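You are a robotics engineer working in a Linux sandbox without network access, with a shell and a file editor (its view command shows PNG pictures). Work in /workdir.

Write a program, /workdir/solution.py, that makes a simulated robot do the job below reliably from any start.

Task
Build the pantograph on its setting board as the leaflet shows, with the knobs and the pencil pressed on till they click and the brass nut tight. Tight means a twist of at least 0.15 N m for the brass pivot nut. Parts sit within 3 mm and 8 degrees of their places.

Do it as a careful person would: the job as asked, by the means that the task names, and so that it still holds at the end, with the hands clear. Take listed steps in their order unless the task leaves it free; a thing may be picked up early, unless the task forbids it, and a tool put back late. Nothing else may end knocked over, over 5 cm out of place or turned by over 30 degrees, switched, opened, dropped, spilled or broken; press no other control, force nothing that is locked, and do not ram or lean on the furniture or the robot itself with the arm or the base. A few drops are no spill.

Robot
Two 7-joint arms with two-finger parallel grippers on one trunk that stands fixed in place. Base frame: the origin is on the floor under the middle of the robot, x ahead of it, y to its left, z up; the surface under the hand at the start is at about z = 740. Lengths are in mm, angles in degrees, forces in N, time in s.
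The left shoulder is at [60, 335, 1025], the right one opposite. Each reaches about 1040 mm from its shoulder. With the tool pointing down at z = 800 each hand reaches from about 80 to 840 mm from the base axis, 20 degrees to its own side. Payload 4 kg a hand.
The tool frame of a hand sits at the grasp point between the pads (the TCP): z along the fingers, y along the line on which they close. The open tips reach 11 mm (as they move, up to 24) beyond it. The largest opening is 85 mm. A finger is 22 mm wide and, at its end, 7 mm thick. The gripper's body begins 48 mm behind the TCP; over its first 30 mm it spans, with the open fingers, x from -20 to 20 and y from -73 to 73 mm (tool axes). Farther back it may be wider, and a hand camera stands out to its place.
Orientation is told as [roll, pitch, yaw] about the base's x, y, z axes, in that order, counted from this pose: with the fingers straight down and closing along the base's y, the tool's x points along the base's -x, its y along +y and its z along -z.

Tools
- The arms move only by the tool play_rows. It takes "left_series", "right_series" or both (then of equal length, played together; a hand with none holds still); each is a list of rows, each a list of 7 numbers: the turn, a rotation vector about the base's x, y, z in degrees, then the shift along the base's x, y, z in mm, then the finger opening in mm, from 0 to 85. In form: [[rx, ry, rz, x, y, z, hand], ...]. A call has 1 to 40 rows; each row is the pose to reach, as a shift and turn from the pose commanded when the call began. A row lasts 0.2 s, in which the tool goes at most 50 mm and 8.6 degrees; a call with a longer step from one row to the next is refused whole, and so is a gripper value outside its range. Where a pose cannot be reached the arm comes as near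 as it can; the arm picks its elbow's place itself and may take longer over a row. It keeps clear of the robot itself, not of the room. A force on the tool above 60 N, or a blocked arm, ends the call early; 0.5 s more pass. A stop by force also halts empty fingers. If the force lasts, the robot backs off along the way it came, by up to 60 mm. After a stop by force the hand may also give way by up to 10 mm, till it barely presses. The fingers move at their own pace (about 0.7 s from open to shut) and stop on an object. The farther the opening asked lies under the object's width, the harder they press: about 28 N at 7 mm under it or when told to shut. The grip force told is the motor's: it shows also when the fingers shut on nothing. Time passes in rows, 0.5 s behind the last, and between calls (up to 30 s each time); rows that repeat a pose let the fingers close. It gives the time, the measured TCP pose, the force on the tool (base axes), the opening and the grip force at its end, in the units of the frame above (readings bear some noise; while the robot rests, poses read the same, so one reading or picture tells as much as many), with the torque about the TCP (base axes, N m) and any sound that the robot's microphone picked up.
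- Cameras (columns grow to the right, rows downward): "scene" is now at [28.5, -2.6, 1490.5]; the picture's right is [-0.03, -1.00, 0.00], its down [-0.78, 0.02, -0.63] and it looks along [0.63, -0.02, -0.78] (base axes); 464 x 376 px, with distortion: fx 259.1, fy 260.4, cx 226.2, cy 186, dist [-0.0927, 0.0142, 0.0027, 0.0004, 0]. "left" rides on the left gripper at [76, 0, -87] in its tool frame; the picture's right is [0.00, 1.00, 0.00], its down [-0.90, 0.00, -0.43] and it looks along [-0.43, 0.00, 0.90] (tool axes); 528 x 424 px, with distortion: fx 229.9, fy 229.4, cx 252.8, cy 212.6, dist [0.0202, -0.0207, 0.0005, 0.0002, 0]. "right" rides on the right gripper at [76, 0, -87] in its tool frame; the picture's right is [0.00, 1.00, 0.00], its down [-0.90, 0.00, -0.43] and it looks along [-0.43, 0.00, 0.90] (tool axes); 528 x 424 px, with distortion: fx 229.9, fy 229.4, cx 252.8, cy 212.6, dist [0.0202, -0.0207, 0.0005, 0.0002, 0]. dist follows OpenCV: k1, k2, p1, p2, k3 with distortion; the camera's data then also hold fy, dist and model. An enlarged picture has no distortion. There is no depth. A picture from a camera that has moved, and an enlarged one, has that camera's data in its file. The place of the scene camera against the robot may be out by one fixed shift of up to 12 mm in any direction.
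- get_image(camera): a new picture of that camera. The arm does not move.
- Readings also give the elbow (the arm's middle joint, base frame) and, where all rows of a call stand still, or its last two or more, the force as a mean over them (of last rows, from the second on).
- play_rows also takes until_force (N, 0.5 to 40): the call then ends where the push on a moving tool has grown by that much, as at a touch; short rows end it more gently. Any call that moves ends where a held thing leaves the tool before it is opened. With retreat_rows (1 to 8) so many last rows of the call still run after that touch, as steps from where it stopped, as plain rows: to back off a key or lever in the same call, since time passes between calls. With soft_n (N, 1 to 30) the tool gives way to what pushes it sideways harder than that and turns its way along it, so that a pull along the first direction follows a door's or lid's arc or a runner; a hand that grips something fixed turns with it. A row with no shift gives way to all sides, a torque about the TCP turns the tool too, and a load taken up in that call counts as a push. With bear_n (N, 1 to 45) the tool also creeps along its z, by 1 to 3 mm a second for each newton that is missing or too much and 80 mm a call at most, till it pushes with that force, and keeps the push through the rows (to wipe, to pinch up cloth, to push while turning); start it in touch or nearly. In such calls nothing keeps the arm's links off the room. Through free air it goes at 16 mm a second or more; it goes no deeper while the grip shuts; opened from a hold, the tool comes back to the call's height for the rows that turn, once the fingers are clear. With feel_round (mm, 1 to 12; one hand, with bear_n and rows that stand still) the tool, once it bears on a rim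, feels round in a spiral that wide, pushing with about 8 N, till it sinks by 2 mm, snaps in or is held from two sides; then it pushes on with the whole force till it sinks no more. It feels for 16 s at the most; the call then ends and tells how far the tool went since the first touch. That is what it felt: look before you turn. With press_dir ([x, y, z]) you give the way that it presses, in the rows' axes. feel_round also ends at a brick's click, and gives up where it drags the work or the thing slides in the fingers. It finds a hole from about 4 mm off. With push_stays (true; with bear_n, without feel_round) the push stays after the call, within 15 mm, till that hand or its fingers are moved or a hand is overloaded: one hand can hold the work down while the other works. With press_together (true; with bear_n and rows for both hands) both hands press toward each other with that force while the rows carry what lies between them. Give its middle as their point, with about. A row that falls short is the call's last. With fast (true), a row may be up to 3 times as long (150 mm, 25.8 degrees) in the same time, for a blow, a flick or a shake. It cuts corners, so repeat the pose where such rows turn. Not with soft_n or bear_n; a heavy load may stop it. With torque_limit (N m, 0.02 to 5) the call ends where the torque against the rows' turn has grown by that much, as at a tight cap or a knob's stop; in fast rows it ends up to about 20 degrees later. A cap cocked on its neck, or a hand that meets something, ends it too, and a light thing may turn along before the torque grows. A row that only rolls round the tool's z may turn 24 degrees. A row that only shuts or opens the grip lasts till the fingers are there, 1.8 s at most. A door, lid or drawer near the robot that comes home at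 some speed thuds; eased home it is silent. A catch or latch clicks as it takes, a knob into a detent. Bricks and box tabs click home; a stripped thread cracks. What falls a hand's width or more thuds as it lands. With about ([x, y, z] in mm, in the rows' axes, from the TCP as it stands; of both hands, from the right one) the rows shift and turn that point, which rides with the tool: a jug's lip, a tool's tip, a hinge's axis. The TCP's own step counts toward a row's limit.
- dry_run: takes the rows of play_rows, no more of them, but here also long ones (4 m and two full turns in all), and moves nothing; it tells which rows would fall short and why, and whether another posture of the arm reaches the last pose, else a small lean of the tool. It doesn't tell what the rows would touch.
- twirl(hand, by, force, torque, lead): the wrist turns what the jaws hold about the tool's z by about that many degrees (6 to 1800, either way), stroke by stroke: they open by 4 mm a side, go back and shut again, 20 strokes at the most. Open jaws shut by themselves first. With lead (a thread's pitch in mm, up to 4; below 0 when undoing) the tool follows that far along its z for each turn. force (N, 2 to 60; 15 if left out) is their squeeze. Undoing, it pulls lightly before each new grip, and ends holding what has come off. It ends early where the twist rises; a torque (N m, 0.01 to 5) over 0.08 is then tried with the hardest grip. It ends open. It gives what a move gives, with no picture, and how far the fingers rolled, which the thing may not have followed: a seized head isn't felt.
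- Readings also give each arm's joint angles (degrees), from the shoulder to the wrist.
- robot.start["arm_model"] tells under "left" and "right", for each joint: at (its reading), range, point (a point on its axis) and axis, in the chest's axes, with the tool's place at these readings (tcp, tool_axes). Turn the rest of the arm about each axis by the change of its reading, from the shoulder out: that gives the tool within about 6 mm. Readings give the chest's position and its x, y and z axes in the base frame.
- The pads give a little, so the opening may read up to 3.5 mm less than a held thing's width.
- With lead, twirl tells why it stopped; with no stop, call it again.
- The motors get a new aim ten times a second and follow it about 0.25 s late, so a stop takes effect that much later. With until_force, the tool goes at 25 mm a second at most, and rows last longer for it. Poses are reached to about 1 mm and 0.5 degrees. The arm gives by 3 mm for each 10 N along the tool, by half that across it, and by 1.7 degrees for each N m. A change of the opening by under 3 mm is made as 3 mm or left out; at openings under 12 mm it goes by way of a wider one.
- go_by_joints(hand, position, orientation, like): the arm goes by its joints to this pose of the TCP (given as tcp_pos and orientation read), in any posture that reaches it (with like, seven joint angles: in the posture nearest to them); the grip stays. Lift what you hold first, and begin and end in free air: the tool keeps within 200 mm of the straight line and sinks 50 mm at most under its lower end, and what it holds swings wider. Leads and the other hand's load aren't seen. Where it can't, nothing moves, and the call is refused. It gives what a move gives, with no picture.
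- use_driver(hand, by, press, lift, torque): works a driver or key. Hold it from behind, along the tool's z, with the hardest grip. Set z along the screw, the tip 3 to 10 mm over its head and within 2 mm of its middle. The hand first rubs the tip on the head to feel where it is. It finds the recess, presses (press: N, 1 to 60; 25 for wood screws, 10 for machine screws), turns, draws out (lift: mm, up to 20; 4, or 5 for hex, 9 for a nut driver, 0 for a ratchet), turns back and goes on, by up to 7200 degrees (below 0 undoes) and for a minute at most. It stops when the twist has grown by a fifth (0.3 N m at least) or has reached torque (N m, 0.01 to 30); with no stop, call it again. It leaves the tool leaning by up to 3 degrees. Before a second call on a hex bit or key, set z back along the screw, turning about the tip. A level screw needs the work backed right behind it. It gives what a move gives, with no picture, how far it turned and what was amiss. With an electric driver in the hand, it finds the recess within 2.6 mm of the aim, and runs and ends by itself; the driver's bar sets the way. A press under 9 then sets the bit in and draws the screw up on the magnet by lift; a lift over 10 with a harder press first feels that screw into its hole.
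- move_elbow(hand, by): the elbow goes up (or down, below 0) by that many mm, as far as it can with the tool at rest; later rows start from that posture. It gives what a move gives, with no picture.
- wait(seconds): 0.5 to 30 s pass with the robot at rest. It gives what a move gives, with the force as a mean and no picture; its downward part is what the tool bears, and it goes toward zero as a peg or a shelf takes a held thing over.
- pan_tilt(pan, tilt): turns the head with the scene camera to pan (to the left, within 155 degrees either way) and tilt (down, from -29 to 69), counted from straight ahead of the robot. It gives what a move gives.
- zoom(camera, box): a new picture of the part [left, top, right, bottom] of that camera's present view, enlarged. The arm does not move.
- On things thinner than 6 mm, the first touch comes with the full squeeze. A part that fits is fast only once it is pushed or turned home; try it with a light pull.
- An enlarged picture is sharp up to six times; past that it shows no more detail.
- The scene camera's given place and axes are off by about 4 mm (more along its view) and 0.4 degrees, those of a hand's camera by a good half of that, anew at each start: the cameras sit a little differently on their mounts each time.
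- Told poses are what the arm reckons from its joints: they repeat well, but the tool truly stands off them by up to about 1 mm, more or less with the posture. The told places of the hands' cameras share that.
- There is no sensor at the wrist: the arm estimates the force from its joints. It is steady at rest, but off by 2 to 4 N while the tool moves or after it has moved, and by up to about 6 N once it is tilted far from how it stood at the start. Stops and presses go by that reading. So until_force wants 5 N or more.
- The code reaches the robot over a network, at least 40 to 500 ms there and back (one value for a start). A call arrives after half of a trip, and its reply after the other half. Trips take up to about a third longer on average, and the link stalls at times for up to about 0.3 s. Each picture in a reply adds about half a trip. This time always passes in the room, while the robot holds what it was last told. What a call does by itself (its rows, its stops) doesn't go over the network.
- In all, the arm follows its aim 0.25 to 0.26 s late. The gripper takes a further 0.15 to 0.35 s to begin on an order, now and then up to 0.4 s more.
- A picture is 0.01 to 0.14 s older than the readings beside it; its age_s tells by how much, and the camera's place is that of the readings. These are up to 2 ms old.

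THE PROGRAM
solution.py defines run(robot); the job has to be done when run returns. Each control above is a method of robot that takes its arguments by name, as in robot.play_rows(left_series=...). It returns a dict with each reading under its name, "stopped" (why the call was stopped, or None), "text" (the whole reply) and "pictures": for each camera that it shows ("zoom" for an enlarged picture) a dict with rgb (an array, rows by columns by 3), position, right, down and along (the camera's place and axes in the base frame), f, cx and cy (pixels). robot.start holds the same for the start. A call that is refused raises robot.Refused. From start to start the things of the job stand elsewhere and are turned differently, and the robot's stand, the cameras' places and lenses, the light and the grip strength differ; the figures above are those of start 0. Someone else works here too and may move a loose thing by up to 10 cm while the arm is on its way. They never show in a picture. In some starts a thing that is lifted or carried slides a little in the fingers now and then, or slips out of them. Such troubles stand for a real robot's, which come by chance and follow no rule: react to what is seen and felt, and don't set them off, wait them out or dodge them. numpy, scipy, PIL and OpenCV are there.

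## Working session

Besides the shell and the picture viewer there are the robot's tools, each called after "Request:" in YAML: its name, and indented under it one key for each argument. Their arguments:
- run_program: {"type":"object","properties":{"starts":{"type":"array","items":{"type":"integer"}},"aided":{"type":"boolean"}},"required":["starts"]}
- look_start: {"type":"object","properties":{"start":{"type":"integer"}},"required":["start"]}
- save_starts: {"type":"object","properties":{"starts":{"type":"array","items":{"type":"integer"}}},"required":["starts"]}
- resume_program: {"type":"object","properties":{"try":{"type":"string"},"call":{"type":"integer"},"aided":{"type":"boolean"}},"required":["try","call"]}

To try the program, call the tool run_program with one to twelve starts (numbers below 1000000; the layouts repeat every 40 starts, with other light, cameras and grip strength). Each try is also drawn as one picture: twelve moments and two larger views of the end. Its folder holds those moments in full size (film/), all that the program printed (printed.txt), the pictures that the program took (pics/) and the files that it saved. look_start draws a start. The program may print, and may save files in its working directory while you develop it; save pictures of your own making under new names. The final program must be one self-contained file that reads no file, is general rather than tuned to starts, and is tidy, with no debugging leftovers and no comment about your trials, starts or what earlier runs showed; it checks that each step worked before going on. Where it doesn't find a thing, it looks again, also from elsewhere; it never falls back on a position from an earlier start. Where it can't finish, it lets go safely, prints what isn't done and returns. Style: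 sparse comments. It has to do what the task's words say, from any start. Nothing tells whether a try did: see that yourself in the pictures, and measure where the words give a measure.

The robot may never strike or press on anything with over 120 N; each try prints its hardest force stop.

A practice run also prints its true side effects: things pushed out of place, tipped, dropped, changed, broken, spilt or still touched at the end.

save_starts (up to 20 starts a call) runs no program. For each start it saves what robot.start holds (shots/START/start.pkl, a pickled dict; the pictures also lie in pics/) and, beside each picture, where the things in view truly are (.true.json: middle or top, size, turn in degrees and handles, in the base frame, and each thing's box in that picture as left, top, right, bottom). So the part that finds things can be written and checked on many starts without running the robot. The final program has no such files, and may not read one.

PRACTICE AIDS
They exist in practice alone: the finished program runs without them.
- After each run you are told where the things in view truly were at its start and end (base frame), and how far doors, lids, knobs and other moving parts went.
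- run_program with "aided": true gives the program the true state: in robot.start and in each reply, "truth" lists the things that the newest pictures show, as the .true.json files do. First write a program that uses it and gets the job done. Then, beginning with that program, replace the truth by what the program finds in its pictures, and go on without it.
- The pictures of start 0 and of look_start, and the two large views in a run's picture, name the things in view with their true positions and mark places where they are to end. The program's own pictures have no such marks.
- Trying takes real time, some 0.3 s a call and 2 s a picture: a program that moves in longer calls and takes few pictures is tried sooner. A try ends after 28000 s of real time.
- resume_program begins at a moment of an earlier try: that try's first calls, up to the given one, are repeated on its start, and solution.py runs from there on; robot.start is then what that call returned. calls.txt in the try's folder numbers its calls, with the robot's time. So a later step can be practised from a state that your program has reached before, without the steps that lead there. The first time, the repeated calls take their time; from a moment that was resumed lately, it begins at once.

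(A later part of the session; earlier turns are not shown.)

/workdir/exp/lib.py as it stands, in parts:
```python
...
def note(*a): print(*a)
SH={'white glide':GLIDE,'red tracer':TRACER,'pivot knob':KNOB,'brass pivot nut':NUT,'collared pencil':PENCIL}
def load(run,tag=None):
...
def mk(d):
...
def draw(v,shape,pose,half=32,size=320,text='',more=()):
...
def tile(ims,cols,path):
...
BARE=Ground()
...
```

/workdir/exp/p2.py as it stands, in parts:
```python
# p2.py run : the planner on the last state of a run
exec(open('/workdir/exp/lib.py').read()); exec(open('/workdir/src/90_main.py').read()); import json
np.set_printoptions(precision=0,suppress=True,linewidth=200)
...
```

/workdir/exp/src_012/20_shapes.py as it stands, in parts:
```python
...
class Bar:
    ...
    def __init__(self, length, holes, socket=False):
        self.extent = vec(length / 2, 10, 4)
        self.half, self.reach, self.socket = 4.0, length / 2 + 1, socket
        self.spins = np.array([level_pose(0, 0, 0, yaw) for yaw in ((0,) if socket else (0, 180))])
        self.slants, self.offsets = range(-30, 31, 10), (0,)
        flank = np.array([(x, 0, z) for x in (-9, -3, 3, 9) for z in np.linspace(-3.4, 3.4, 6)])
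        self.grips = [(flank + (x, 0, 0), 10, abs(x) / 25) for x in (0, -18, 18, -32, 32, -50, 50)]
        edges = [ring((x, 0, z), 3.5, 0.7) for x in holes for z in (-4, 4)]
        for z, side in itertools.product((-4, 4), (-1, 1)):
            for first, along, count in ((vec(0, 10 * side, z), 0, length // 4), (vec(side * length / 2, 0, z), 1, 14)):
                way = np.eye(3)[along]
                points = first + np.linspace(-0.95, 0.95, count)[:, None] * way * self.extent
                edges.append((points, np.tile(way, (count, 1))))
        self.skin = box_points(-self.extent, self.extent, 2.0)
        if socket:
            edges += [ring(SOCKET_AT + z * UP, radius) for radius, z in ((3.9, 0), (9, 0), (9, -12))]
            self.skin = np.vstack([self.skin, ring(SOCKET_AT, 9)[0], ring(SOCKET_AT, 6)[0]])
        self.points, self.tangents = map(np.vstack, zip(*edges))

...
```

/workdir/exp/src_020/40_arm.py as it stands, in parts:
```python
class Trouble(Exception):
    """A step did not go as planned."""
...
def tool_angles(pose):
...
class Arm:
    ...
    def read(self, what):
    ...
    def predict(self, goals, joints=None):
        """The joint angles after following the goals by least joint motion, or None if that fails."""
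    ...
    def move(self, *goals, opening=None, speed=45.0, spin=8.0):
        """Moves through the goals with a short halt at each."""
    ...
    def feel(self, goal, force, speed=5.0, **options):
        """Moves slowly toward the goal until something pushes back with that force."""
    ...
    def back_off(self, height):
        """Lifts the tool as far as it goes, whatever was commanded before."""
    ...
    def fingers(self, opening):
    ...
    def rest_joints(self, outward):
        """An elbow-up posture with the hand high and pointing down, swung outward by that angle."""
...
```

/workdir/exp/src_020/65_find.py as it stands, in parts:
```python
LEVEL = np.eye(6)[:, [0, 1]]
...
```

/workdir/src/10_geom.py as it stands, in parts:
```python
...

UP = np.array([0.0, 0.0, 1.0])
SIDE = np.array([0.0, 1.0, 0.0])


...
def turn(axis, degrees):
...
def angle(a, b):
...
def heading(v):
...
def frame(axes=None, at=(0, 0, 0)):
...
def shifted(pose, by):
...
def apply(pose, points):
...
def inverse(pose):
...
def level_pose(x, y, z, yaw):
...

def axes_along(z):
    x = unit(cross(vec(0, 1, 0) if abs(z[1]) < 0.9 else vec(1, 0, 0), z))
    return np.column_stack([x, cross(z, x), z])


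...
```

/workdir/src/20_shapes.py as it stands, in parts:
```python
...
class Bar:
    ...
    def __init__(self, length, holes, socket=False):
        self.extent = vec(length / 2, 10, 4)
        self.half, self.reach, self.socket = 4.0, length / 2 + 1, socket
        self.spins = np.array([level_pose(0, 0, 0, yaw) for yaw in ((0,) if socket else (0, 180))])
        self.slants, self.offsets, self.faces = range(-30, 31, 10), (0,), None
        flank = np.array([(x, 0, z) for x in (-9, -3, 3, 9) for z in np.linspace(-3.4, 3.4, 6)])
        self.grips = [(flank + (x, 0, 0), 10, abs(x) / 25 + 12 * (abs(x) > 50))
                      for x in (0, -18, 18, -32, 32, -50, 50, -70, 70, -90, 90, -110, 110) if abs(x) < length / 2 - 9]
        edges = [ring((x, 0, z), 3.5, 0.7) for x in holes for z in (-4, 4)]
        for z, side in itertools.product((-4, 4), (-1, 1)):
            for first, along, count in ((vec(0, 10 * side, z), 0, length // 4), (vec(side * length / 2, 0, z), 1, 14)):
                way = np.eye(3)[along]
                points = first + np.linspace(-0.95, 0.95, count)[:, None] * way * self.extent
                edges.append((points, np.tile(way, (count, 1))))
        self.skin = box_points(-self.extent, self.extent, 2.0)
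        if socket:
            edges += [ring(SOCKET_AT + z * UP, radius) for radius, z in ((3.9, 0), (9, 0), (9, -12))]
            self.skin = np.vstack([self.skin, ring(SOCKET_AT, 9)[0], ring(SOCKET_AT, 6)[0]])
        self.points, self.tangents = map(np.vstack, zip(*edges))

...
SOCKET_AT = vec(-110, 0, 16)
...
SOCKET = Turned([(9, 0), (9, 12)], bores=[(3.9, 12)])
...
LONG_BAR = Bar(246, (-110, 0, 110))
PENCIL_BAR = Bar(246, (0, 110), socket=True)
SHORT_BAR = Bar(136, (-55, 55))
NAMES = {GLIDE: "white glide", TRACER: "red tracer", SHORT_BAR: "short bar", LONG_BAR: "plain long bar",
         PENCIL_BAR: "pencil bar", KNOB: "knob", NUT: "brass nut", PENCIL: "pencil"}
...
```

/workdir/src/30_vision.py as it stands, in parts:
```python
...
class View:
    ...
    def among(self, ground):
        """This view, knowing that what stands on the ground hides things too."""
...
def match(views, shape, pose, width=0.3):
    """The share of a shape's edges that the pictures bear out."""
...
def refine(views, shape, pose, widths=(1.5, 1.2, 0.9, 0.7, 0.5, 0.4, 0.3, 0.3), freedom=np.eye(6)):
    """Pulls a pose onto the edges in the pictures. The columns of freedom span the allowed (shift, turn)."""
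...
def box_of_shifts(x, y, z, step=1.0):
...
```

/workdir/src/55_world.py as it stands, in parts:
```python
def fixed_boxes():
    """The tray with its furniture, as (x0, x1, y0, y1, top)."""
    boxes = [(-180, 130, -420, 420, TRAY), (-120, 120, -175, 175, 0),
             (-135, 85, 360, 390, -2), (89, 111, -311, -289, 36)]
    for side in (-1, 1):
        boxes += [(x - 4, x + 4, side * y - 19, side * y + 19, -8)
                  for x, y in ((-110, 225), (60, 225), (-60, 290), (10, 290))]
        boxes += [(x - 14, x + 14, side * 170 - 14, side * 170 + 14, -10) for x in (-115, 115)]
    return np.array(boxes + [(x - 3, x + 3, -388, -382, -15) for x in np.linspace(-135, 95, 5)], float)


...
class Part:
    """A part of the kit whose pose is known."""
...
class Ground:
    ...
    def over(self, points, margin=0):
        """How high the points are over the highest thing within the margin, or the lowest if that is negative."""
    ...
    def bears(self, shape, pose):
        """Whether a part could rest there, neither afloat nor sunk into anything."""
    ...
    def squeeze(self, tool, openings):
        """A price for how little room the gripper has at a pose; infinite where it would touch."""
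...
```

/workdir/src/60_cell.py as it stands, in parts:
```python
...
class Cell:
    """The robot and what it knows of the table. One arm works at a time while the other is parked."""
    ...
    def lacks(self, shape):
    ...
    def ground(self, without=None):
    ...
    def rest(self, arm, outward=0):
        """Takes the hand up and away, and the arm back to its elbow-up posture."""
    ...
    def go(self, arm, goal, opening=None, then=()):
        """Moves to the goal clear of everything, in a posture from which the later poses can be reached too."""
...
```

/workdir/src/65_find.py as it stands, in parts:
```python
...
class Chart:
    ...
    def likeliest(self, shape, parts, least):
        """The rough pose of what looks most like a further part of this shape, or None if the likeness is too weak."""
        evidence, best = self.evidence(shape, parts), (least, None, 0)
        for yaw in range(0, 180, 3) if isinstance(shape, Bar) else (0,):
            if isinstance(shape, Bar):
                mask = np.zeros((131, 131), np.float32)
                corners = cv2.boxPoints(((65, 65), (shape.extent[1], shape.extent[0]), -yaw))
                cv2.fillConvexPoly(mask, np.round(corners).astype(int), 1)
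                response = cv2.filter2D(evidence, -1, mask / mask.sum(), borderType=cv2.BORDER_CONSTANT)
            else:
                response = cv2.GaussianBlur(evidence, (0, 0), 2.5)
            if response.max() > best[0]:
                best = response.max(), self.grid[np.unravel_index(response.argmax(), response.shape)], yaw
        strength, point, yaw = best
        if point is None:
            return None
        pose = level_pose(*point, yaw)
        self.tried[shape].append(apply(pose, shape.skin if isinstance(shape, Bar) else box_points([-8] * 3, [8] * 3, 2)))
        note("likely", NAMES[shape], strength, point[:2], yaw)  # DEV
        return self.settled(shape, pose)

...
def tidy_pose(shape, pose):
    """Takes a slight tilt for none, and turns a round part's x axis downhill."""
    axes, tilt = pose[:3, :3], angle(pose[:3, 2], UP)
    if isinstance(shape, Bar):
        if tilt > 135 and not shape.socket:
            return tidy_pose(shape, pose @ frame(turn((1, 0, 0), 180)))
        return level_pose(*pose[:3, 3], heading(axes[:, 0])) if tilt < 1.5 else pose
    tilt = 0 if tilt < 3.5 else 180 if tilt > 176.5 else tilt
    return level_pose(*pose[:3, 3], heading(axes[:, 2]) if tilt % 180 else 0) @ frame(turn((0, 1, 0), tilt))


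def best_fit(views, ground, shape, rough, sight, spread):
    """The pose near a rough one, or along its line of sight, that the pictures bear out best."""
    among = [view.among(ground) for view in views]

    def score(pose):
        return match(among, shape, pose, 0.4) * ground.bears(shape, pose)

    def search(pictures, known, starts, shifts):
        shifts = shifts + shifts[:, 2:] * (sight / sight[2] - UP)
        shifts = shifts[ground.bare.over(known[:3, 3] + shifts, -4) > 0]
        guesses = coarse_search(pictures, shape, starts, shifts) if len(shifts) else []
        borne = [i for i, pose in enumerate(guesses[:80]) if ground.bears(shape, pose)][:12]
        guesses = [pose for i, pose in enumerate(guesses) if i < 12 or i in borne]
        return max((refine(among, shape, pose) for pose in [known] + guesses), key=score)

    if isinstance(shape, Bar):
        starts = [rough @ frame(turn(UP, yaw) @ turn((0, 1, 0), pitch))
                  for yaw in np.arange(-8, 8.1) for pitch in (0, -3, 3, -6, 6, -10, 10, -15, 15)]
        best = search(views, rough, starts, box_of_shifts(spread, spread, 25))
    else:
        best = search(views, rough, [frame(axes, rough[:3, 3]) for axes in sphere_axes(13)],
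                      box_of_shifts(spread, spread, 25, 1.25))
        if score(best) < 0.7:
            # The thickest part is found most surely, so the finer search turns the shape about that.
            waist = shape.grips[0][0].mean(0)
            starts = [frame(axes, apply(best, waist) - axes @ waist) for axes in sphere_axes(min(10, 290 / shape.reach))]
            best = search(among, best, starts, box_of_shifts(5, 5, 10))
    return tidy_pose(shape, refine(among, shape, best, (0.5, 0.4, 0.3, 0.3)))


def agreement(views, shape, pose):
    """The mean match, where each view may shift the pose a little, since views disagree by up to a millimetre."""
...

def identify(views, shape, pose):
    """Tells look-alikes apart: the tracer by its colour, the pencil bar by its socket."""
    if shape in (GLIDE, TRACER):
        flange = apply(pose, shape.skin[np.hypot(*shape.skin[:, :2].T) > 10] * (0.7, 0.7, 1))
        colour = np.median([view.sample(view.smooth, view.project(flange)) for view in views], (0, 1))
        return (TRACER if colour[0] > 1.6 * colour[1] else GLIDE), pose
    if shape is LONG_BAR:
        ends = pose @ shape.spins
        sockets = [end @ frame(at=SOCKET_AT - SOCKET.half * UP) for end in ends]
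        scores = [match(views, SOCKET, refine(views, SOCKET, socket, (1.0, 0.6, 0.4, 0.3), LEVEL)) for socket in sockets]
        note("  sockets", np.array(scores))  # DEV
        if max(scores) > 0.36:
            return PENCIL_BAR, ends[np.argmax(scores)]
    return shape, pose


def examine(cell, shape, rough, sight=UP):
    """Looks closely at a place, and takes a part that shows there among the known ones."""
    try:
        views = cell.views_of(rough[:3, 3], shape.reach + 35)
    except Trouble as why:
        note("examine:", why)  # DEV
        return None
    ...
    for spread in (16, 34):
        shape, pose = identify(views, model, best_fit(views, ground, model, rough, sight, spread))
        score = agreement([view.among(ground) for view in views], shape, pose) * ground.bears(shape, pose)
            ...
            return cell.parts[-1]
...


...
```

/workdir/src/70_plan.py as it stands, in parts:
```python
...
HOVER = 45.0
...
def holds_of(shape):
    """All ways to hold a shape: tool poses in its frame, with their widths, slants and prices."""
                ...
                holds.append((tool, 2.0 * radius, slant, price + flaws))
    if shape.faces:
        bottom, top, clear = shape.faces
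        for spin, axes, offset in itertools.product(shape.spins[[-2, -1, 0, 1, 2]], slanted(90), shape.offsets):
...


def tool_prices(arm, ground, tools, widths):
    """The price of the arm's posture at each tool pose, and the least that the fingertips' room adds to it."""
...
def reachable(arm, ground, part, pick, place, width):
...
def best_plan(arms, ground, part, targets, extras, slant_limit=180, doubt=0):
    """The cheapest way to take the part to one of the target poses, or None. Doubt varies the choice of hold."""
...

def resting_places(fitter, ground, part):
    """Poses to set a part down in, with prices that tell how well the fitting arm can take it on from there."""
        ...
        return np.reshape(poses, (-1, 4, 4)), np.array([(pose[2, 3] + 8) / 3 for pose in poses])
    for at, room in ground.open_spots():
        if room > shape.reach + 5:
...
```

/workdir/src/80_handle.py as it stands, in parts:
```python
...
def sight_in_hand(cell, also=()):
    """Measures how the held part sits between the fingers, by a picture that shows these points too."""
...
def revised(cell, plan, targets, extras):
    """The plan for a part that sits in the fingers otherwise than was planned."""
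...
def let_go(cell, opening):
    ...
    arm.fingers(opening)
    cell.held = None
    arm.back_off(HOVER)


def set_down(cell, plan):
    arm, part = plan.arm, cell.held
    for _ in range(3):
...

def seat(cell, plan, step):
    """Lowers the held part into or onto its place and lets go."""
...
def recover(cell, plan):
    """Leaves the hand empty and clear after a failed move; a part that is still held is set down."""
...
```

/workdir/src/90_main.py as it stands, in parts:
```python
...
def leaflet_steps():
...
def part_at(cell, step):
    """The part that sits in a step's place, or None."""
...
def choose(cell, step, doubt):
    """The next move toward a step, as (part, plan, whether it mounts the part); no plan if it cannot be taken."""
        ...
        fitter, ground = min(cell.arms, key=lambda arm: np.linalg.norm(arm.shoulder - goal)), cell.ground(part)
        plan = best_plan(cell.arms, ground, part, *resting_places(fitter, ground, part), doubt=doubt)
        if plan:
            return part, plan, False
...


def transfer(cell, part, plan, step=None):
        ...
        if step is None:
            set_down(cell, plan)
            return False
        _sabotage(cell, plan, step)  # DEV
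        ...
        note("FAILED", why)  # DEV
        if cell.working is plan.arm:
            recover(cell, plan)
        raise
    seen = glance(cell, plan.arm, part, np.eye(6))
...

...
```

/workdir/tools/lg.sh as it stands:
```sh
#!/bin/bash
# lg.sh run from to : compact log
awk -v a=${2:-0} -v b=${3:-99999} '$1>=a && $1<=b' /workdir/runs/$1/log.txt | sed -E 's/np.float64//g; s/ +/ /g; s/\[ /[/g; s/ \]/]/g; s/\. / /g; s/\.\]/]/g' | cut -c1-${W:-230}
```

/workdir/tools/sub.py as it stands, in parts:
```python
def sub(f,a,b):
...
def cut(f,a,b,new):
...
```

```bash
cd /workdir && t=$(grep "SABOTAGE the pencil bar" runs/021_start2/log.txt | awk '{print $1}'); W=170 tools/lg.sh 021_start2 $t | grep -v "sockets" | head -40; echo; t=$(grep "SABOTAGE the plain" runs/021_start11/log.txt | awk '{print $1}'); W=170 tools/lg.sh 021_start11 $t | grep -v "sockets" | head -30
```

```text
 34.1 #17 cal right 20 [-0.52 0.13 0.27 -0.04 -0.14 0.03 -7.61 -8.59 -0.78 -0.16] [644.58 -6.39 772.78] 0.37
 34.1 #17 offset [0.25 1.53 0.4] [0.18 0.21 0.25] board [644.34 -7.91 772.39]
 58.5 #29 cal left 22 [-0.28 0.19 -0.46 0.04 0.01 -0.19 -8.4 -4.96 -0.65 -0.02] [645.4 -10.04 772.65] 0.19
 58.5 #29 offset [0.13 0.01 1.2] [0.18 0.13 0.2] board [645.27 -10.05 771.45]
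 58.5 #29 cal scene 5 [0.33 -7.42 12.06 0.02 -0.31 -0.19 0 -0 -0 0] [645.4 -10.04 772.65] 0.03
 58.5 #29 leaflet [167.96 51.51] 0.88 0.97
 71.8 #35 examine pencil [100 -300 29.3] -> [99.84 -300.03 30.1] tilt 0.0 score 0.53
 79.3 #39 likely white glide 0.96 [14 462] 0
 84.5 #43 examine white glide [30.09 473.76 -15.5] -> [28.06 475.28 -21.16] tilt 90.47 score 0.65
 84.5 #43 likely white glide 0.91 [94 414] 0
 90.4 #47 examine white glide [112.18 424.52 -15.5] -> [92.59 411.95 4.68] tilt 0.0 score 0.7
 90.4 #47 likely white glide 0.63 [134 422] 0
 95.0 #51 examine white glide [153.22 432.72 -15.5] -> [138.05 431.05 -7.04] tilt 0.0 score 0.69
 95.0 #51 likely red tracer 1.04 [-160 130] 0
 100.2 #55 examine red tracer [-155.94 131.1 -3.5] -> [-159.5 130.24 4.52] tilt 0.0 score 0.74
 100.2 #55 likely short bar 0.67 [-32 -286] 0
 111.7 #60 examine short bar [-26.77 -288.7 -6.5] -> [-24.85 -289.91 -7.63] tilt 0.0 score 0.68
 111.7 #60 likely short bar 0.66 [-32 286] 0
 121.6 #65 examine short bar [-26.77 288.53 -6.5] -> [-25.35 290.27 -8.18] tilt 0.0 score 0.81
 121.6 #65 likely plain long bar 0.98 [-32 -222] 0
 132.7 #71 examine pencil bar [-26.77 -224.12 -6.5] -> [-24.7 -225.12 -7.37] tilt 0.0 score 0.55
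 132.7 #71 likely plain long bar 0.97 [-32 222] 0
 143.1 #76 examine plain long bar [-26.77 223.94 -6.5] -> [-25.27 225.18 -8.05] tilt 0.0 score 0.65
 143.1 #76 likely knob 0.92 [76 -348] 0
 153.0 #81 examine knob [87.96 -354.29 -12.5] -> [92.09 -356.39 -11.95] tilt 0.0 score 0.78
 153.0 #81 likely knob 0.9 [-78 -450] 0
 157.9 #85 examine knob [-59.85 -465.83 -24.5] -> [-60.53 -466.09 -23.87] tilt 180.0 score 0.78
 157.9 #85 likely knob 0.86 [-166 -272] 0
 162.7 #89 examine knob [-158.29 -276.95 -12.5] -> [-154.68 -279.18 -12.71] tilt 0.0 score 0.79
 162.7 #89 likely knob 0.68 [-180 -98] 0
 167.0 #93 examine knob [-172.53 -99.89 -12.5] -> [-168.74 -101.42 -12.04] tilt 0.0 score 0.81
 167.0 #93 likely brass nut 1.02 [-180 -428] 0
 172.7 #97 examine brass nut [-165.37 -443.07 -24.5] -> [-169.71 -435.25 -17.95] tilt 90.25 score 0.67
 172.7 #97 == the white glide in the apex hole mount left price 7.12 part [138.05 431.05 -7.04] 0.0 pick [0 15 180] place [0 15 150] to [99.7 0 11.25] 0.0 w 6.0 [19 19] [
 180.1 #100 glance [-0.63 0.22 0] [0 0 0] score 0.78
 184.6 #103 closed 5.9 38.4 [-0.03 0.04 0.3] [-0.5 -0.2 1]
 188.3 #104 SABOTAGE the white glide in the apex hole [90.93 4.42 107.25]
 191.9 #107 FAILED sabotage
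 193.1 #108 recover [91.13 4.82 107.25] 0.0
 195.9 #110 TROUBLE sabotage

 324.4 #192 SABOTAGE the plain long bar [-25.46 135.18 88.34]
 328.3 #195 FAILED sabotage
 329.5 #196 recover [-25.66 135.58 88.74] 0.0
 332.1 #198 TROUBLE sabotage
 336.1 #202 examine plain long bar [3.04 121.41 10] -> [13.97 130.19 4.03] tilt 11.23 score 0.34
 336.1 #202 wider plain long bar [3.04 121.41 10] -> [13.97 130.19 4.03] tilt 11.23 score 0.34
 342.5 #206 examine plain long bar [14.85 70 16] -> [14.14 67.15 19.02] tilt 14.76 score 0.14
 342.5 #206 wider plain long bar [14.85 70 16] -> [46.61 102.59 13.79] tilt 17.12 score 0.28
 349.6 #210 likely plain long bar 0.67 [10 138] 150
 357.2 #214 examine plain long bar [8.79 137.85 1.5] -> [1.21 136.33 3.83] tilt 2.17 score 0.33
 357.2 #214 wider plain long bar [8.79 137.85 1.5] -> [1.21 136.33 3.83] tilt 2.17 score 0.33
 357.2 #214 likely plain long bar 0.51 [132 100] 87
 365.1 #218 examine plain long bar [146.66 100.67 -15] -> [128.34 81.52 9.52] tilt 12.4 score 0.3
 365.1 #218 wider plain long bar [146.66 100.67 -15] -> [130.99 72.64 -2.44] tilt 12.28 score 0.33
 372.0 #222 likely plain long bar 0.67 [10 138] 150
 379.1 #226 examine plain long bar [8.79 137.85 1.5] -> [16.96 127.47 4.07] tilt 2.05 score 0.33
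 379.1 #226 wider plain long bar [8.79 137.85 1.5] -> [25.84 122.56 4.05] tilt 1.82 score 0.35
 379.1 #226 likely plain long bar 0.51 [132 100] 87
 386.2 #230 examine plain long bar [146.66 100.67 -15] -> [131.19 87.19 4.5] tilt 12.39 score 0.36
 386.2 #230 wider plain long bar [146.66 100.67 -15] -> [131.1 77.47 3.74] tilt 14.08 score 0.36
 393.7 #234 likely plain long bar 0.4 [64 100] 147
 399.1 #238 examine plain long bar [64.05 100.02 1.5] -> [52.67 108.1 3.98] tilt 5.65 score 0.33
 399.1 #238 wider plain long bar [64.05 100.02 1.5] -> [52.67 108.1 3.98] tilt 5.65 score 0.33
 399.1 #238 likely plain long bar 0.69 [26 134] 150
 406.9 #242 examine plain long bar [25.38 132.72 1.5] -> [9.09 132.01 3.81] tilt 1.65 score 0.37
 406.9 #242 wider plain long bar [25.38 132.72 1.5] -> [9.09 132.01 3.81] tilt 1.65 score 0.37
 420.0 #247 likely plain long bar 0.3 [2 -436] 0
 425.5 #251 examine plain long bar [-6.79 -427.62 -26.5] -> [-7.72 -430.78 -21.11] tilt 19.06 score 0.35
 425.5 #251 wider plain long bar [-6.79 -427.62 -26.5] -> [-7.72 -430.78 -21.11] tilt 19.06 score 0.35
 425.5 #251 likely plain long bar 0.26 [182 -280] 117
```

```bash
cd /workdir && W=170 tools/lg.sh 021_start2 475 545 | grep -v "sockets" | head -30; cat exp/s1.py; python3 - <<'EOF'
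exec(open('/workdir/exp/lib.py').read())
ims=[]
for run,ts in (('021_start11',(336.1,357.2,406.9)),('021_start2',(None,))):
    D=load(run,'examine')
    if ts[0] is None: D=[d for d in D if d['time']>481][:3]
    else: D=[d for d in D if any(abs(d['time']-t)<0.3 for t in ts)]
    for d in D:
        for v in d['views']:
            ims.append(draw(mk(v),SH[d['shape']],d['pose'],150,480,f"{run} {d['time']:.0f} {d['score']:.2f}"))
tile(ims,4,'/workdir/view/a.png')
EOF
```

```text
 477.0 #294 > play_rows stopped in row 10 (right hand): the held thing left the tool 
 477.0 #294 FAILED the right arm was stopped: stopped in row 10 (right hand): the held thing left the tool; the commanded pose is now the measured one
 478.2 #295 recover [-10.19 -90.56 89.51] 0.0
 480.9 #297 TROUBLE the right arm was stopped: stopped in row 10 (right hand): the held thing left the tool; the commanded pose is now the measured one
 485.5 #301 examine plain long bar [14.65 -70.09 30] -> [15.37 -73.25 24.22] tilt 11.04 score 0.14
 485.5 #301 wider plain long bar [14.65 -70.09 30] -> [41.12 -102.28 34.07] tilt 19.18 score 0.17
 491.1 #305 examine plain long bar [14.85 -70 24] -> [16.14 -73.92 22.16] tilt 11.16 score 0.13
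 491.1 #305 wider plain long bar [14.85 -70 24] -> [28.59 -96.95 47.63] tilt 14.98 score 0.16
 497.6 #309 likely pencil bar 0.88 [2 -142] 24
 504.9 #313 examine plain long bar [0.72 -141.68 1.5] -> [-0.39 -140.65 4.63] tilt 0.0 score 0.79
 504.9 #313 wider plain long bar [0.72 -141.68 1.5] -> [-0.39 -140.65 4.63] tilt 0.0 score 0.79
 504.9 #313 likely pencil bar 0.43 [124 140] 93
 518.1 #318 examine plain long bar [137.32 142.38 -13] -> [136.28 133.35 2.65] tilt 17.93 score 0.28
 518.1 #318 wider plain long bar [137.32 142.38 -13] -> [136.28 146.62 2.77] tilt 16.91 score 0.28
 525.7 #322 likely pencil bar 0.88 [2 -142] 24
 532.8 #326 examine plain long bar [0.72 -141.68 1.5] -> [-0.21 -141.24 5.44] tilt 0.0 score 0.77
 532.8 #326 wider plain long bar [0.72 -141.68 1.5] -> [-0.21 -141.24 5.44] tilt 0.0 score 0.77
 532.8 #326 likely pencil bar 0.43 [124 140] 93
# last scene chart of each run, around the board
exec(open('/workdir/exp/lib.py').read())
ims=[]
for r in sys.argv[1:]:
    d=load(r,'examine')[-1] if ':' not in r else [d for d in load(r.split(':')[0],'examine') if abs(d['time']-float(r.split(':')[1]))<.3][0]
    for x in d['views']:
        v=mk(x); sh=SH[d['shape']]; ims.append(draw(v,sh,d['pose'],min(sh.reach+35,135),400,f"{r} {d['time']:.0f} {d['score']:.2f}"))
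tile(ims,4,'/workdir/view/a.png')
```

View /workdir/view/a.png

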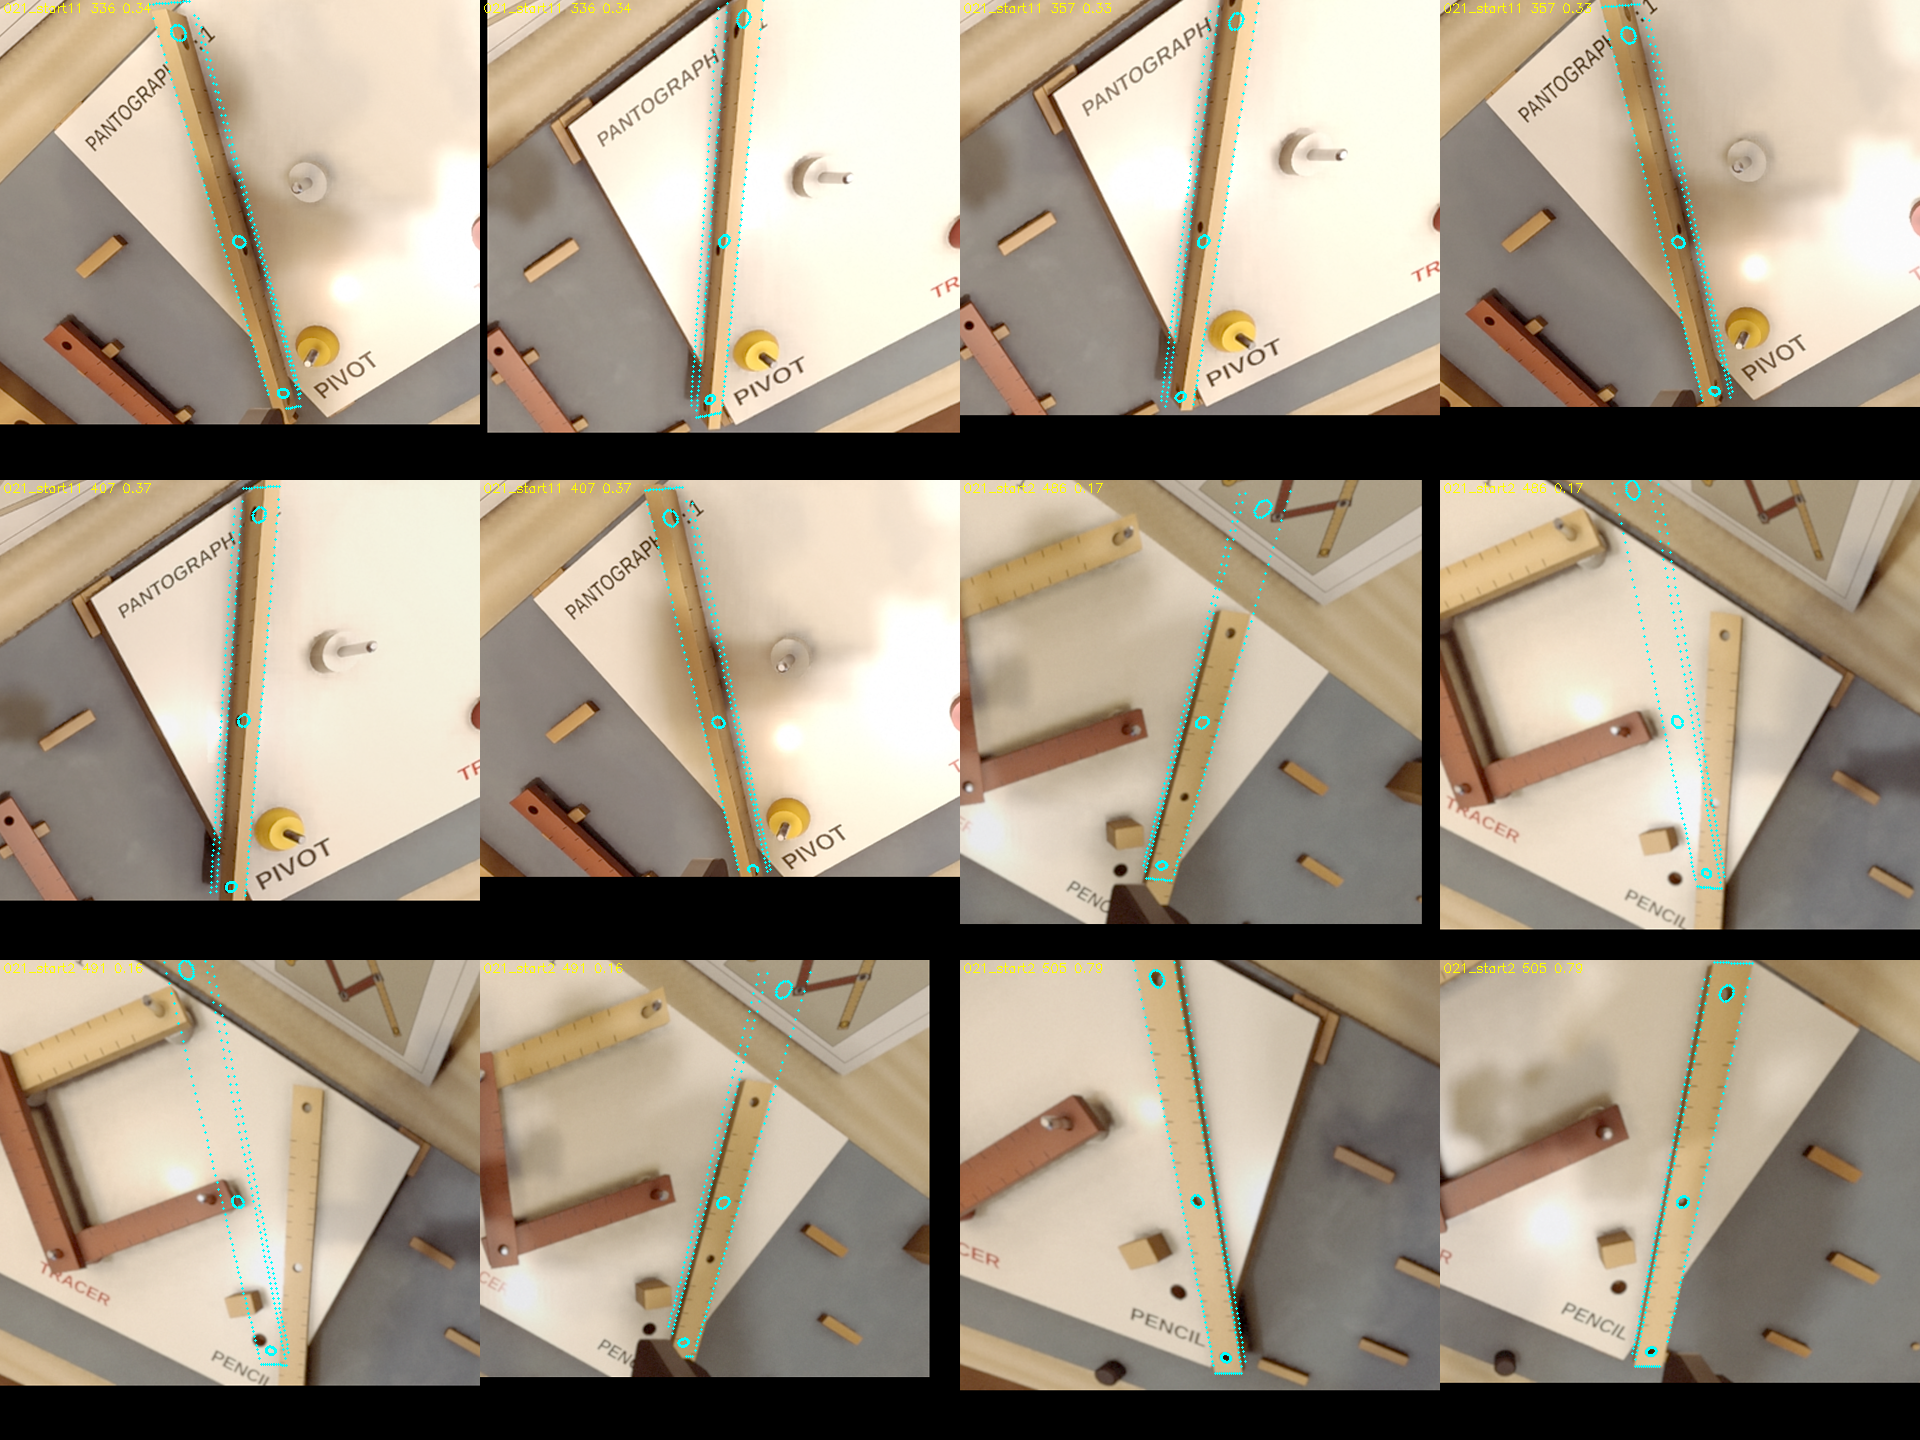

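```bash
cd /workdir && python3 - <<'EOF'
exec(open('/workdir/exp/lib.py').read())
print(resting_places(None,BARE,Part(LONG_BAR,np.eye(4)))[1])
class Box:
    def __init__(s,l,h):
        P=[];T=[]
        for a in range(3):
            b,c=[k for k in range(3) if k!=a]
            for u,v in itertools.product((0,1),(0,1)):
                p=np.zeros((12,3)); p[:,a]=np.linspace(l[a],h[a],12); p[:,b]=(l,h)[u][b]; p[:,c]=(l,h)[v][c]; P.append(p); T.append(np.tile(np.eye(3)[a],(12,1)))
        s.P,s.T,s.l,s.h=np.vstack(P),np.vstack(T),np.array(l),np.array(h)
    def outline(s,e): return s.P,s.T
    def contains(s,p,m=0): return ((p>s.l-m)&(p<s.h+m)).all(-1)
ims=[]
for run,t,at in (('021_start11',357.2,(-110,225)),('021_start11',357.2,(60,225)),('021_start2',504.9,(60,-225)),('021_start11',357.2,(-60,290))):
    d=[d for d in load(run,'examine') if abs(d['time']-t)<0.3][0]
    for v in d['views']:
        ims.append(draw(mk(v),Box((-4,-19,0),(4,19,12)),frame(at=(*at,-20)),35,400,f"{run} {at}"))
tile(ims,4,'/workdir/view/a.png')
EOF
```

```text
[]
```

View /workdir/view/a.png

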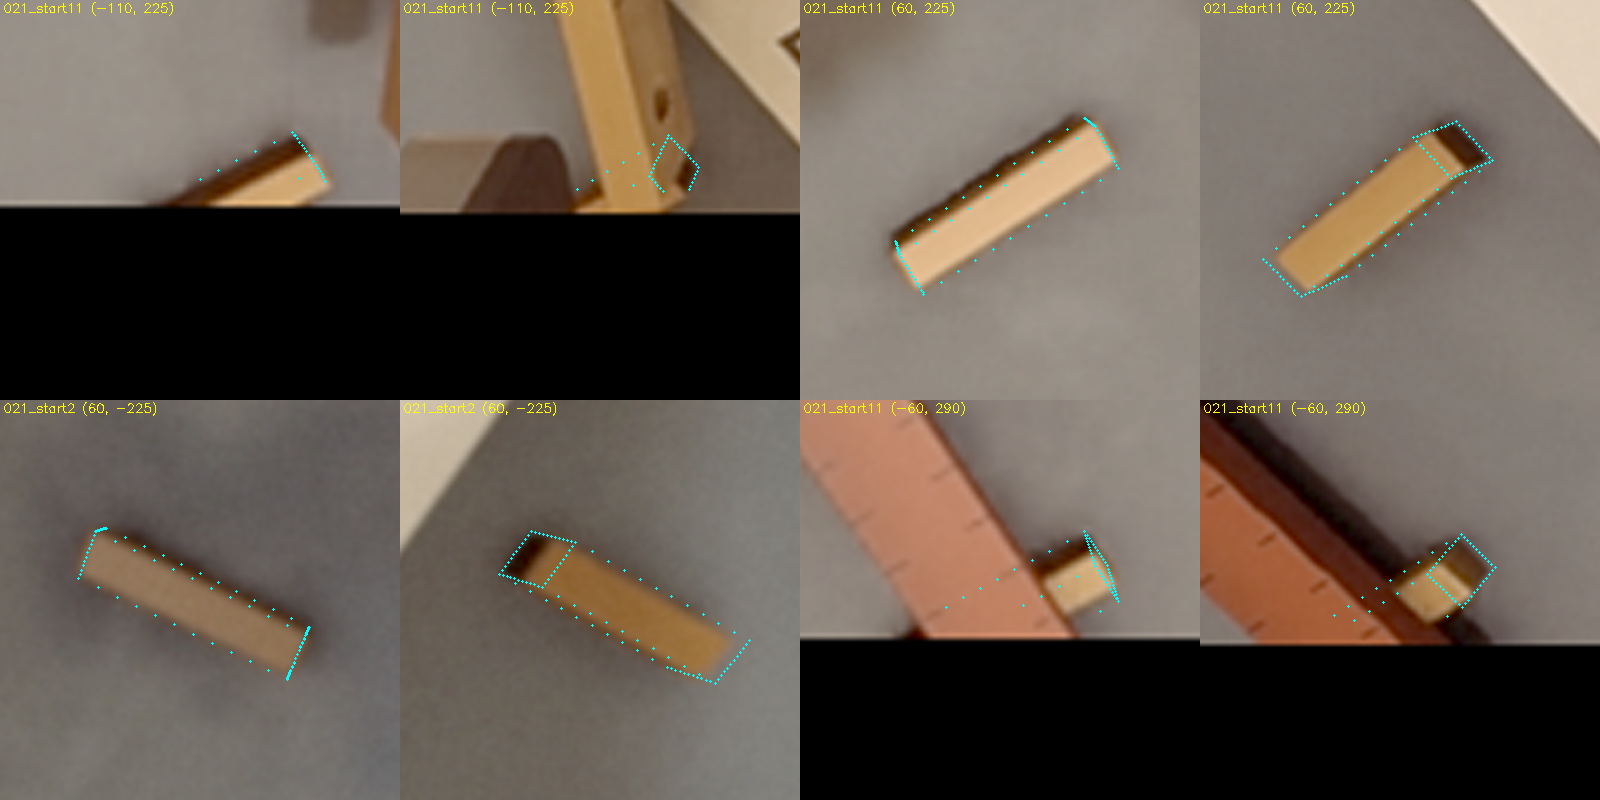

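```bash
cd /workdir && rm -rf exp/src_021 && cp -r src exp/src_021 && python3 - <<'EOF'
exec(open('tools/sub.py').read())
sub('55_world.py','side * y + 19, -8)','side * y + 19, -12)')
sub('10_geom.py','''UP = np.array([0.0, 0.0, 1.0])
SIDE = np.array([0.0, 1.0, 0.0])
''','''AHEAD, SIDE, UP = np.eye(3)
''')
sub('10_geom.py','''def axes_along(z):''','''def rolled(degrees):
    return frame(turn(AHEAD, degrees))


def axes_along(z):''')
# perception
sub('65_find.py','''        if tilt > 135 and not shape.socket:
            return tidy_pose(shape, pose @ frame(turn((1, 0, 0), 180)))
''','''        if tilt > 91 and not shape.socket:
            return tidy_pose(shape, pose @ rolled(180))
''')
sub('65_find.py','''        starts = [rough @ frame(turn(UP, yaw) @ turn((0, 1, 0), pitch))
                  for yaw in np.arange(-8, 8.1) for pitch in (0, -3, 3, -6, 6, -10, 10, -15, 15)]
        best = search(views, rough, starts, box_of_shifts(spread, spread, 25))
''','''        best, shifts = rough, box_of_shifts(spread, spread, 25)
        starts = [level_pose(*rough[:3, 3], heading(rough[:3, 0]) + yaw) @ frame(turn(SIDE, pitch))
                  for yaw in range(-8, 9) for pitch in (0, -3, 3, -6, 6, -10, 10, -15, 15)]
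        for roll in (0, 90, 30, -30, 60, -60):
            best = search(views, best, starts @ rolled(roll), shifts)
            if score(best) > 0.62:
                break
''')
sub('65_find.py','''def identify(views, shape, pose):
    """Tells look-alikes apart: the tracer by its colour, the pencil bar by its socket."""''','''def identify(cell, views, shape, pose):
    """Tells look-alikes apart: the tracer by its colour, the pencil bar by its socket, unless that is underneath."""''')
cut('65_find.py','''    if shape is LONG_BAR:
        ends =''','''    return shape, pose


def examine''','''    if shape is LONG_BAR and cell.lacks(PENCIL_BAR):
        ends = np.vstack([pose @ shape.spins, pose @ shape.spins @ rolled(180)])
        sockets, face_up = ends @ frame(at=SOCKET_AT - SOCKET.half * UP), ends[:, 2, 2] > -0.6
        scores = np.array([match(views, SOCKET, refine(views, SOCKET, socket, (1.0, 0.6, 0.4, 0.3), LEVEL))
                           for socket in sockets])
        note("  sockets", scores, face_up)  # DEV
        if scores[face_up].max() > 0.36:
            return PENCIL_BAR, ends[np.argmax(scores * face_up)]
        if not cell.lacks(LONG_BAR):
            return PENCIL_BAR, ends[np.argmax(scores - face_up)]
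''')
sub('65_find.py','identify(views, model,','identify(cell, views, model,')
# holds and places
sub('70_plan.py','''    if shape.faces:
''','''    if isinstance(shape, Bar):
        holds += [(rolled(roll) @ tool, width, slant, price) for roll, width in ((90, 8.0), (180, 20.0), (270, 8.0))
                  for tool, _, slant, price in holds if abs(tool[0, 3]) < 80]
    elif shape.faces:
''')
cut('70_plan.py','def resting_places(','''    for at, room in ground.open_spots''','''def places_on_rests(ground, shape):
    """Poses for a bar on its rests, with prices. One that is held by its faces is set aslant, so that it tips flat."""
    poses, prices = [], []
    stances = [(0, 0)] + [(way * roll, roll / 5) for roll in (40, 48, 56) for way in (-1, 1)]
    for side, yaw, (roll, price), rise in itertools.product((-1, 1), (0, 180), stances, (0, 3)):
        y = side * (290 if shape is SHORT_BAR else 225)
        pose = level_pose(-25, y, np.abs(rolled(roll)[2, :3]) @ shape.extent - 12 + rise, yaw) @ rolled(roll)
        if ground.over(apply(pose, shape.skin), 3).min() > -1:
            poses.append(pose)
            prices.append(price + rise / 3)
    return np.reshape(poses, (-1, 4, 4)), np.array(prices)


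def places_to_hand_over():
    """Poses for a bar upright in the air, with a face toward either arm."""
    poses = [level_pose(x, 0, 210, yaw) @ frame(turn(SIDE, pitch))
             for x in (-60, 0) for yaw in (-90, 90) for pitch in (-90, 90)]
    return np.array(poses), np.zeros(len(poses))


def resting_places(fitter, ground, part):
    """Poses to set a part down in, with prices that tell how well the fitting arm can take it on from there."""
    shape, spots, chosen = part.shape, [], []
    if isinstance(shape, Bar):
        return places_on_rests(ground, shape)
''')
sub('20_shapes.py','self.slants, self.offsets, self.faces = range(-30, 31, 10), (0,), None','self.slants, self.offsets = range(-30, 31, 10), (0,)')
sub('80_handle.py','''    cell.held = None
    arm.back_off(HOVER)
''','''    cell.held = None
    if abs(arm.pose[2, 1]) > 0.4:
        # One finger is under the part, and would lift it.
        arm.move(arm.pose @ frame(at=-25 * UP), speed=8)
    arm.back_off(HOVER)
''')
sub('80_handle.py','''def seat(cell, plan, step):''','''def hand_over(cell, plan):
    """Passes the upright bar to the other hand, which takes it from its other face."""
    giver, back = plan.arm, frame(at=-110 * UP)
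    taker = idle = next(arm for arm in cell.arms if arm is not giver)
    cell.go(giver, plan.place)
    sight_in_hand(cell)
    pose = giver.pose @ cell.grip
    rise = 50 if (giver.pose - pose)[2, 3] < 25 else -50
    tool = shifted(pose @ rolled(180) @ inverse(cell.grip) @ frame(at=3 * UP), rise * UP)
    if taker.predict([tool @ back, tool]) is None:
        raise Trouble(f"the {taker.name} arm does not reach the bar")
    try:
        taker.move(tool @ back, opening=50)
        taker.feel(tool, 12, speed=5)
        taker.fingers(0)
        note("  taken", taker.width, (taker.pose - tool)[:3, 3], taker.force, giver.force)  # DEV
        if abs(taker.width - plan.width) > 4:
            raise Trouble("the other hand did not get the bar")
        cell.working, cell.grip, idle = taker, inverse(taker.pose) @ pose, giver
    finally:
        idle.fingers(50)
        idle.move(idle.pose @ back, speed=20)
        cell.rest(idle, cell.PARKED)
    return revised(cell, plan._replace(arm=taker), *places_on_rests(cell.ground(), cell.held.shape))


def seat(cell, plan, step):''')
sub('90_main.py','''        plan = best_plan(cell.arms, ground, part, *resting_places(fitter, ground, part), doubt=doubt)
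''','''        face_down = part.shape is PENCIL_BAR and part.tilt > 135
        places = places_to_hand_over() if face_down else resting_places(fitter, ground, part)
        plan = best_plan(cell.arms, ground, part, *places, doubt=doubt)
''')
sub('90_main.py','''            set_down(cell, plan)
''','''            set_down(cell, hand_over(cell, plan) if plan.target[2, 3] > 100 else plan)
''')
sub('90_main.py','''        if cell.working is plan.arm:
            recover(cell, plan)
''','''        if cell.held or cell.working is plan.arm:
            recover(cell, plan._replace(arm=cell.working))
''')
EOF
cat > exp/e5.py <<'EOF'
# re-run the examine fit on saved views and plan the next move
exec(open('/workdir/exp/lib.py').read())
exec(open('/workdir/src/90_main.py').read())
np.set_printoptions(precision=1,suppress=True,linewidth=200)
class R:
    Refused=Exception
run=sys.argv[1]
R.start=pickle.load(open(f"/workdir/shots/{run.split('start')[1]}/start.pkl",'rb'))
cell=Cell(R); ims=[]
cal=load(run,'cal')
for arm,c in zip(cell.arms[::-1],cal):
    v=c['views'][0]; arm.camera.base=frame(v['axes'].T,v['eye'])@inverse(v['told'])
steps=leaflet_steps()
for d in [d for d in load(run,'examine') if any(abs(d['time']-float(t))<0.3 for t in sys.argv[2].split(','))]:
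    V=[mk(v) for v in d['views']]; sh=SH[d['shape']]; t0=time.time()
    cell.parts=[Part(SH[n],p) for n,p in d['parts']]
    for s in steps: part_at(cell,s)
    g=cell.ground(); m=LONG_BAR if sh is PENCIL_BAR else sh
    s2,p=identify(cell,V,m,best_fit(V,g,m,d['rough'],d['sight'],16)); s=float(agreement([v.among(g) for v in V],s2,p)*g.bears(s2,p))
    print(NAMES[s2],round(d['score'],2),'->',round(s,2),p[:3,3],round(angle(p[:3,2],UP)),round(time.time()-t0,1))
    ims+=[draw(v,s2,p,min(s2.reach+30,150),400,f"{run} {d['time']:.0f} {s:.2f}") for v in V]
    if s>0.48:
        cell.parts.append(Part(s2,p)); t0=time.time()
        step=[st for st in steps if st.shape is s2 and not part_at(cell,st)][0]
        part,plan,mount=choose(cell,step,0)
        print('  ',NAMES[part.shape],mount,plan and (plan.arm.name,round(plan.price,1),tool_angles(plan.pick),tool_angles(plan.place),plan.target[:3,3],round(angle(plan.target[:3,2],UP)),plan.width,plan.opening,(inverse(part.pose)@plan.pick)[:3,3]),round(time.time()-t0,1))
        if plan and plan.target[2,3]>100:
            taker=[a for a in cell.arms if a is not plan.arm][0]; grip=inverse(plan.place)@plan.target
            tool=shifted(plan.target@rolled(180)@inverse(grip)@frame(at=3*UP),50*UP)
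            print('   taker',tool_angles(tool),taker.predict([tool@frame(at=-110*UP),tool],taker.rest_joints(45)))
tile(ims,4,'/workdir/view/a.png')
EOF
ls shots | tr '\n' ' '; python3 exp/e5.py 021_start2 504.9,532.8; cp view/a.png view/b.png; python3 exp/e5.py 021_start11 336.1,357.2,379.1,406.9
```

```text
0 1 10 11 12 13 14 15 16 17 18 19 2 20 21 22 23 3 4 5 6 7 8 9   sockets [0.1 0.1 0.1 0.1] [ True  True False False]
pencil bar 0.79 -> 0.77 [  -0.4 -140.6    4.6] 180 1.2
   pencil bar False None 1.7
  sockets [0.1 0.1 0.1 0.1] [ True  True False False]
pencil bar 0.79 -> 0.77 [  -0.4 -140.6    4.6] 180 1.1
   pencil bar False None 0.3
  sockets [0.1 0.1 0.1 0.1] [ True  True False False]
pencil bar 0.77 -> 0.76 [  -0.2 -141.2    5.4] 180 1.2
   pencil bar False None 0.3
  sockets [0.1 0.1 0.1 0.1] [ True  True False False]
pencil bar 0.77 -> 0.76 [  -0.2 -141.2    5.4] 180 1.2
   pencil bar False None 0.3
plain long bar 0.34 -> 0.67 [  9.7 132.4  10.3] 89 2.5
   plain long bar False ('left', np.float64(16.5), array([ -1.1,  -0.2, 151.1]), array([-34.,   0., 180.]), array([-25. , 225. ,  -1.5]), 56, np.float64(8.0), (np.float64(21.0), np.float64(21.0)), array([ -0. , -19.8,   0. ])) 1.8
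plain long bar 0.33 -> 0.57 [ 15.1 132.8   9.4] 64 7.1
   plain long bar False ('left', np.float64(22.3), array([ 26.3,  -0.1, 151.1]), array([ 34.,   0., 180.]), array([-25. , 225. ,  -1.5]), 56, np.float64(8.0), (np.float64(15.0), np.float64(21.0)), array([  0. , -22.8,   0. ])) 0.5
plain long bar 0.35 -> 0.6 [ 12.4 134.2   9.7] 64 7.0
   plain long bar False ('left', np.float64(22.1), array([ 26.4,  -0.1, 151.1]), array([ 34.,   0., 180.]), array([-25. , 225. ,  -1.5]), 56, np.float64(8.0), (np.float64(15.0), np.float64(21.0)), array([  0. , -22.8,  -0. ])) 0.5
plain long bar 0.37 -> 0.67 [  9.6 132.3  10.3] 90 2.5
   plain long bar False ('left', np.float64(16.5), array([ -0.1,  -0.2, 151.2]), array([-34.,   0., 180.]), array([-25. , 225. ,  -1.5]), 56, np.float64(8.0), (np.float64(21.0), np.float64(21.0)), array([-0. , 19.8, -0. ])) 0.7
```

```bash
cd /workdir && cat >> /tmp/dbg.py <<'EOF'
EOF
sed 's/^tile(ims.*//' exp/e5.py > /tmp/dbg.py; cat >> /tmp/dbg.py <<'EOF'
part=cell.parts[-1]; ground=cell.ground(part); T,_=places_to_hand_over()
tools,widths,slants,prices=holds_of(part.shape); print(len(tools))
for arm in cell.arms:
    a=tool_prices(arm,ground,(part.pose@part.shape.spins)[:,None]@tools,widths); b=tool_prices(arm,ground,T[:,None]@tools,widths)
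    print(arm.name,arm.shoulder,np.isfinite(a[0]).sum(),np.isfinite(sum(a)).sum(),np.isfinite(b[0]).sum(1),np.isfinite(sum(b)).sum(1),np.isfinite(sum(a).min(0)+sum(b).min(0)).sum())
    ok=np.isfinite(sum(a).min(0)); print(sorted(set(slants[ok])))
    for h in np.flatnonzero(np.isfinite(sum(a).min(0)+sum(b).min(0)))[:3]:
        j=sum(b)[:,h].argmin(); print(ground.squeeze(part.pose@tools[h],(20,33)),ground.squeeze(T[j]@tools[h],(20,33)),reachable(arm,ground,part,part.pose@tools[h],T[j]@tools[h],20))
EOF
python3 /tmp/dbg.py 021_start2 532.8 | tail -12
```

```text
  sockets [0.1 0.1 0.1 0.1] [ True  True False False]
pencil bar 0.77 -> 0.76 [  -0.2 -141.2    5.4] 180 1.3
   pencil bar False None 1.7
  sockets [0.1 0.1 0.1 0.1] [ True  True False False]
pencil bar 0.77 -> 0.76 [  -0.2 -141.2    5.4] 180 1.2
   pencil bar False None 0.3
4080
left [-586.7  343.8  252.1] 206 2 [352 288 288 352 352 288 288 352] [352 288 288 352 352 288 288 352] 0
[np.int64(10)]
right [-587.5 -326.4  252.7] 698 68 [288 352 352 288 288 352 352 288] [288 352 352 288 288 352 352 288] 0
[np.int64(-10), np.int64(0), np.int64(10)]
```

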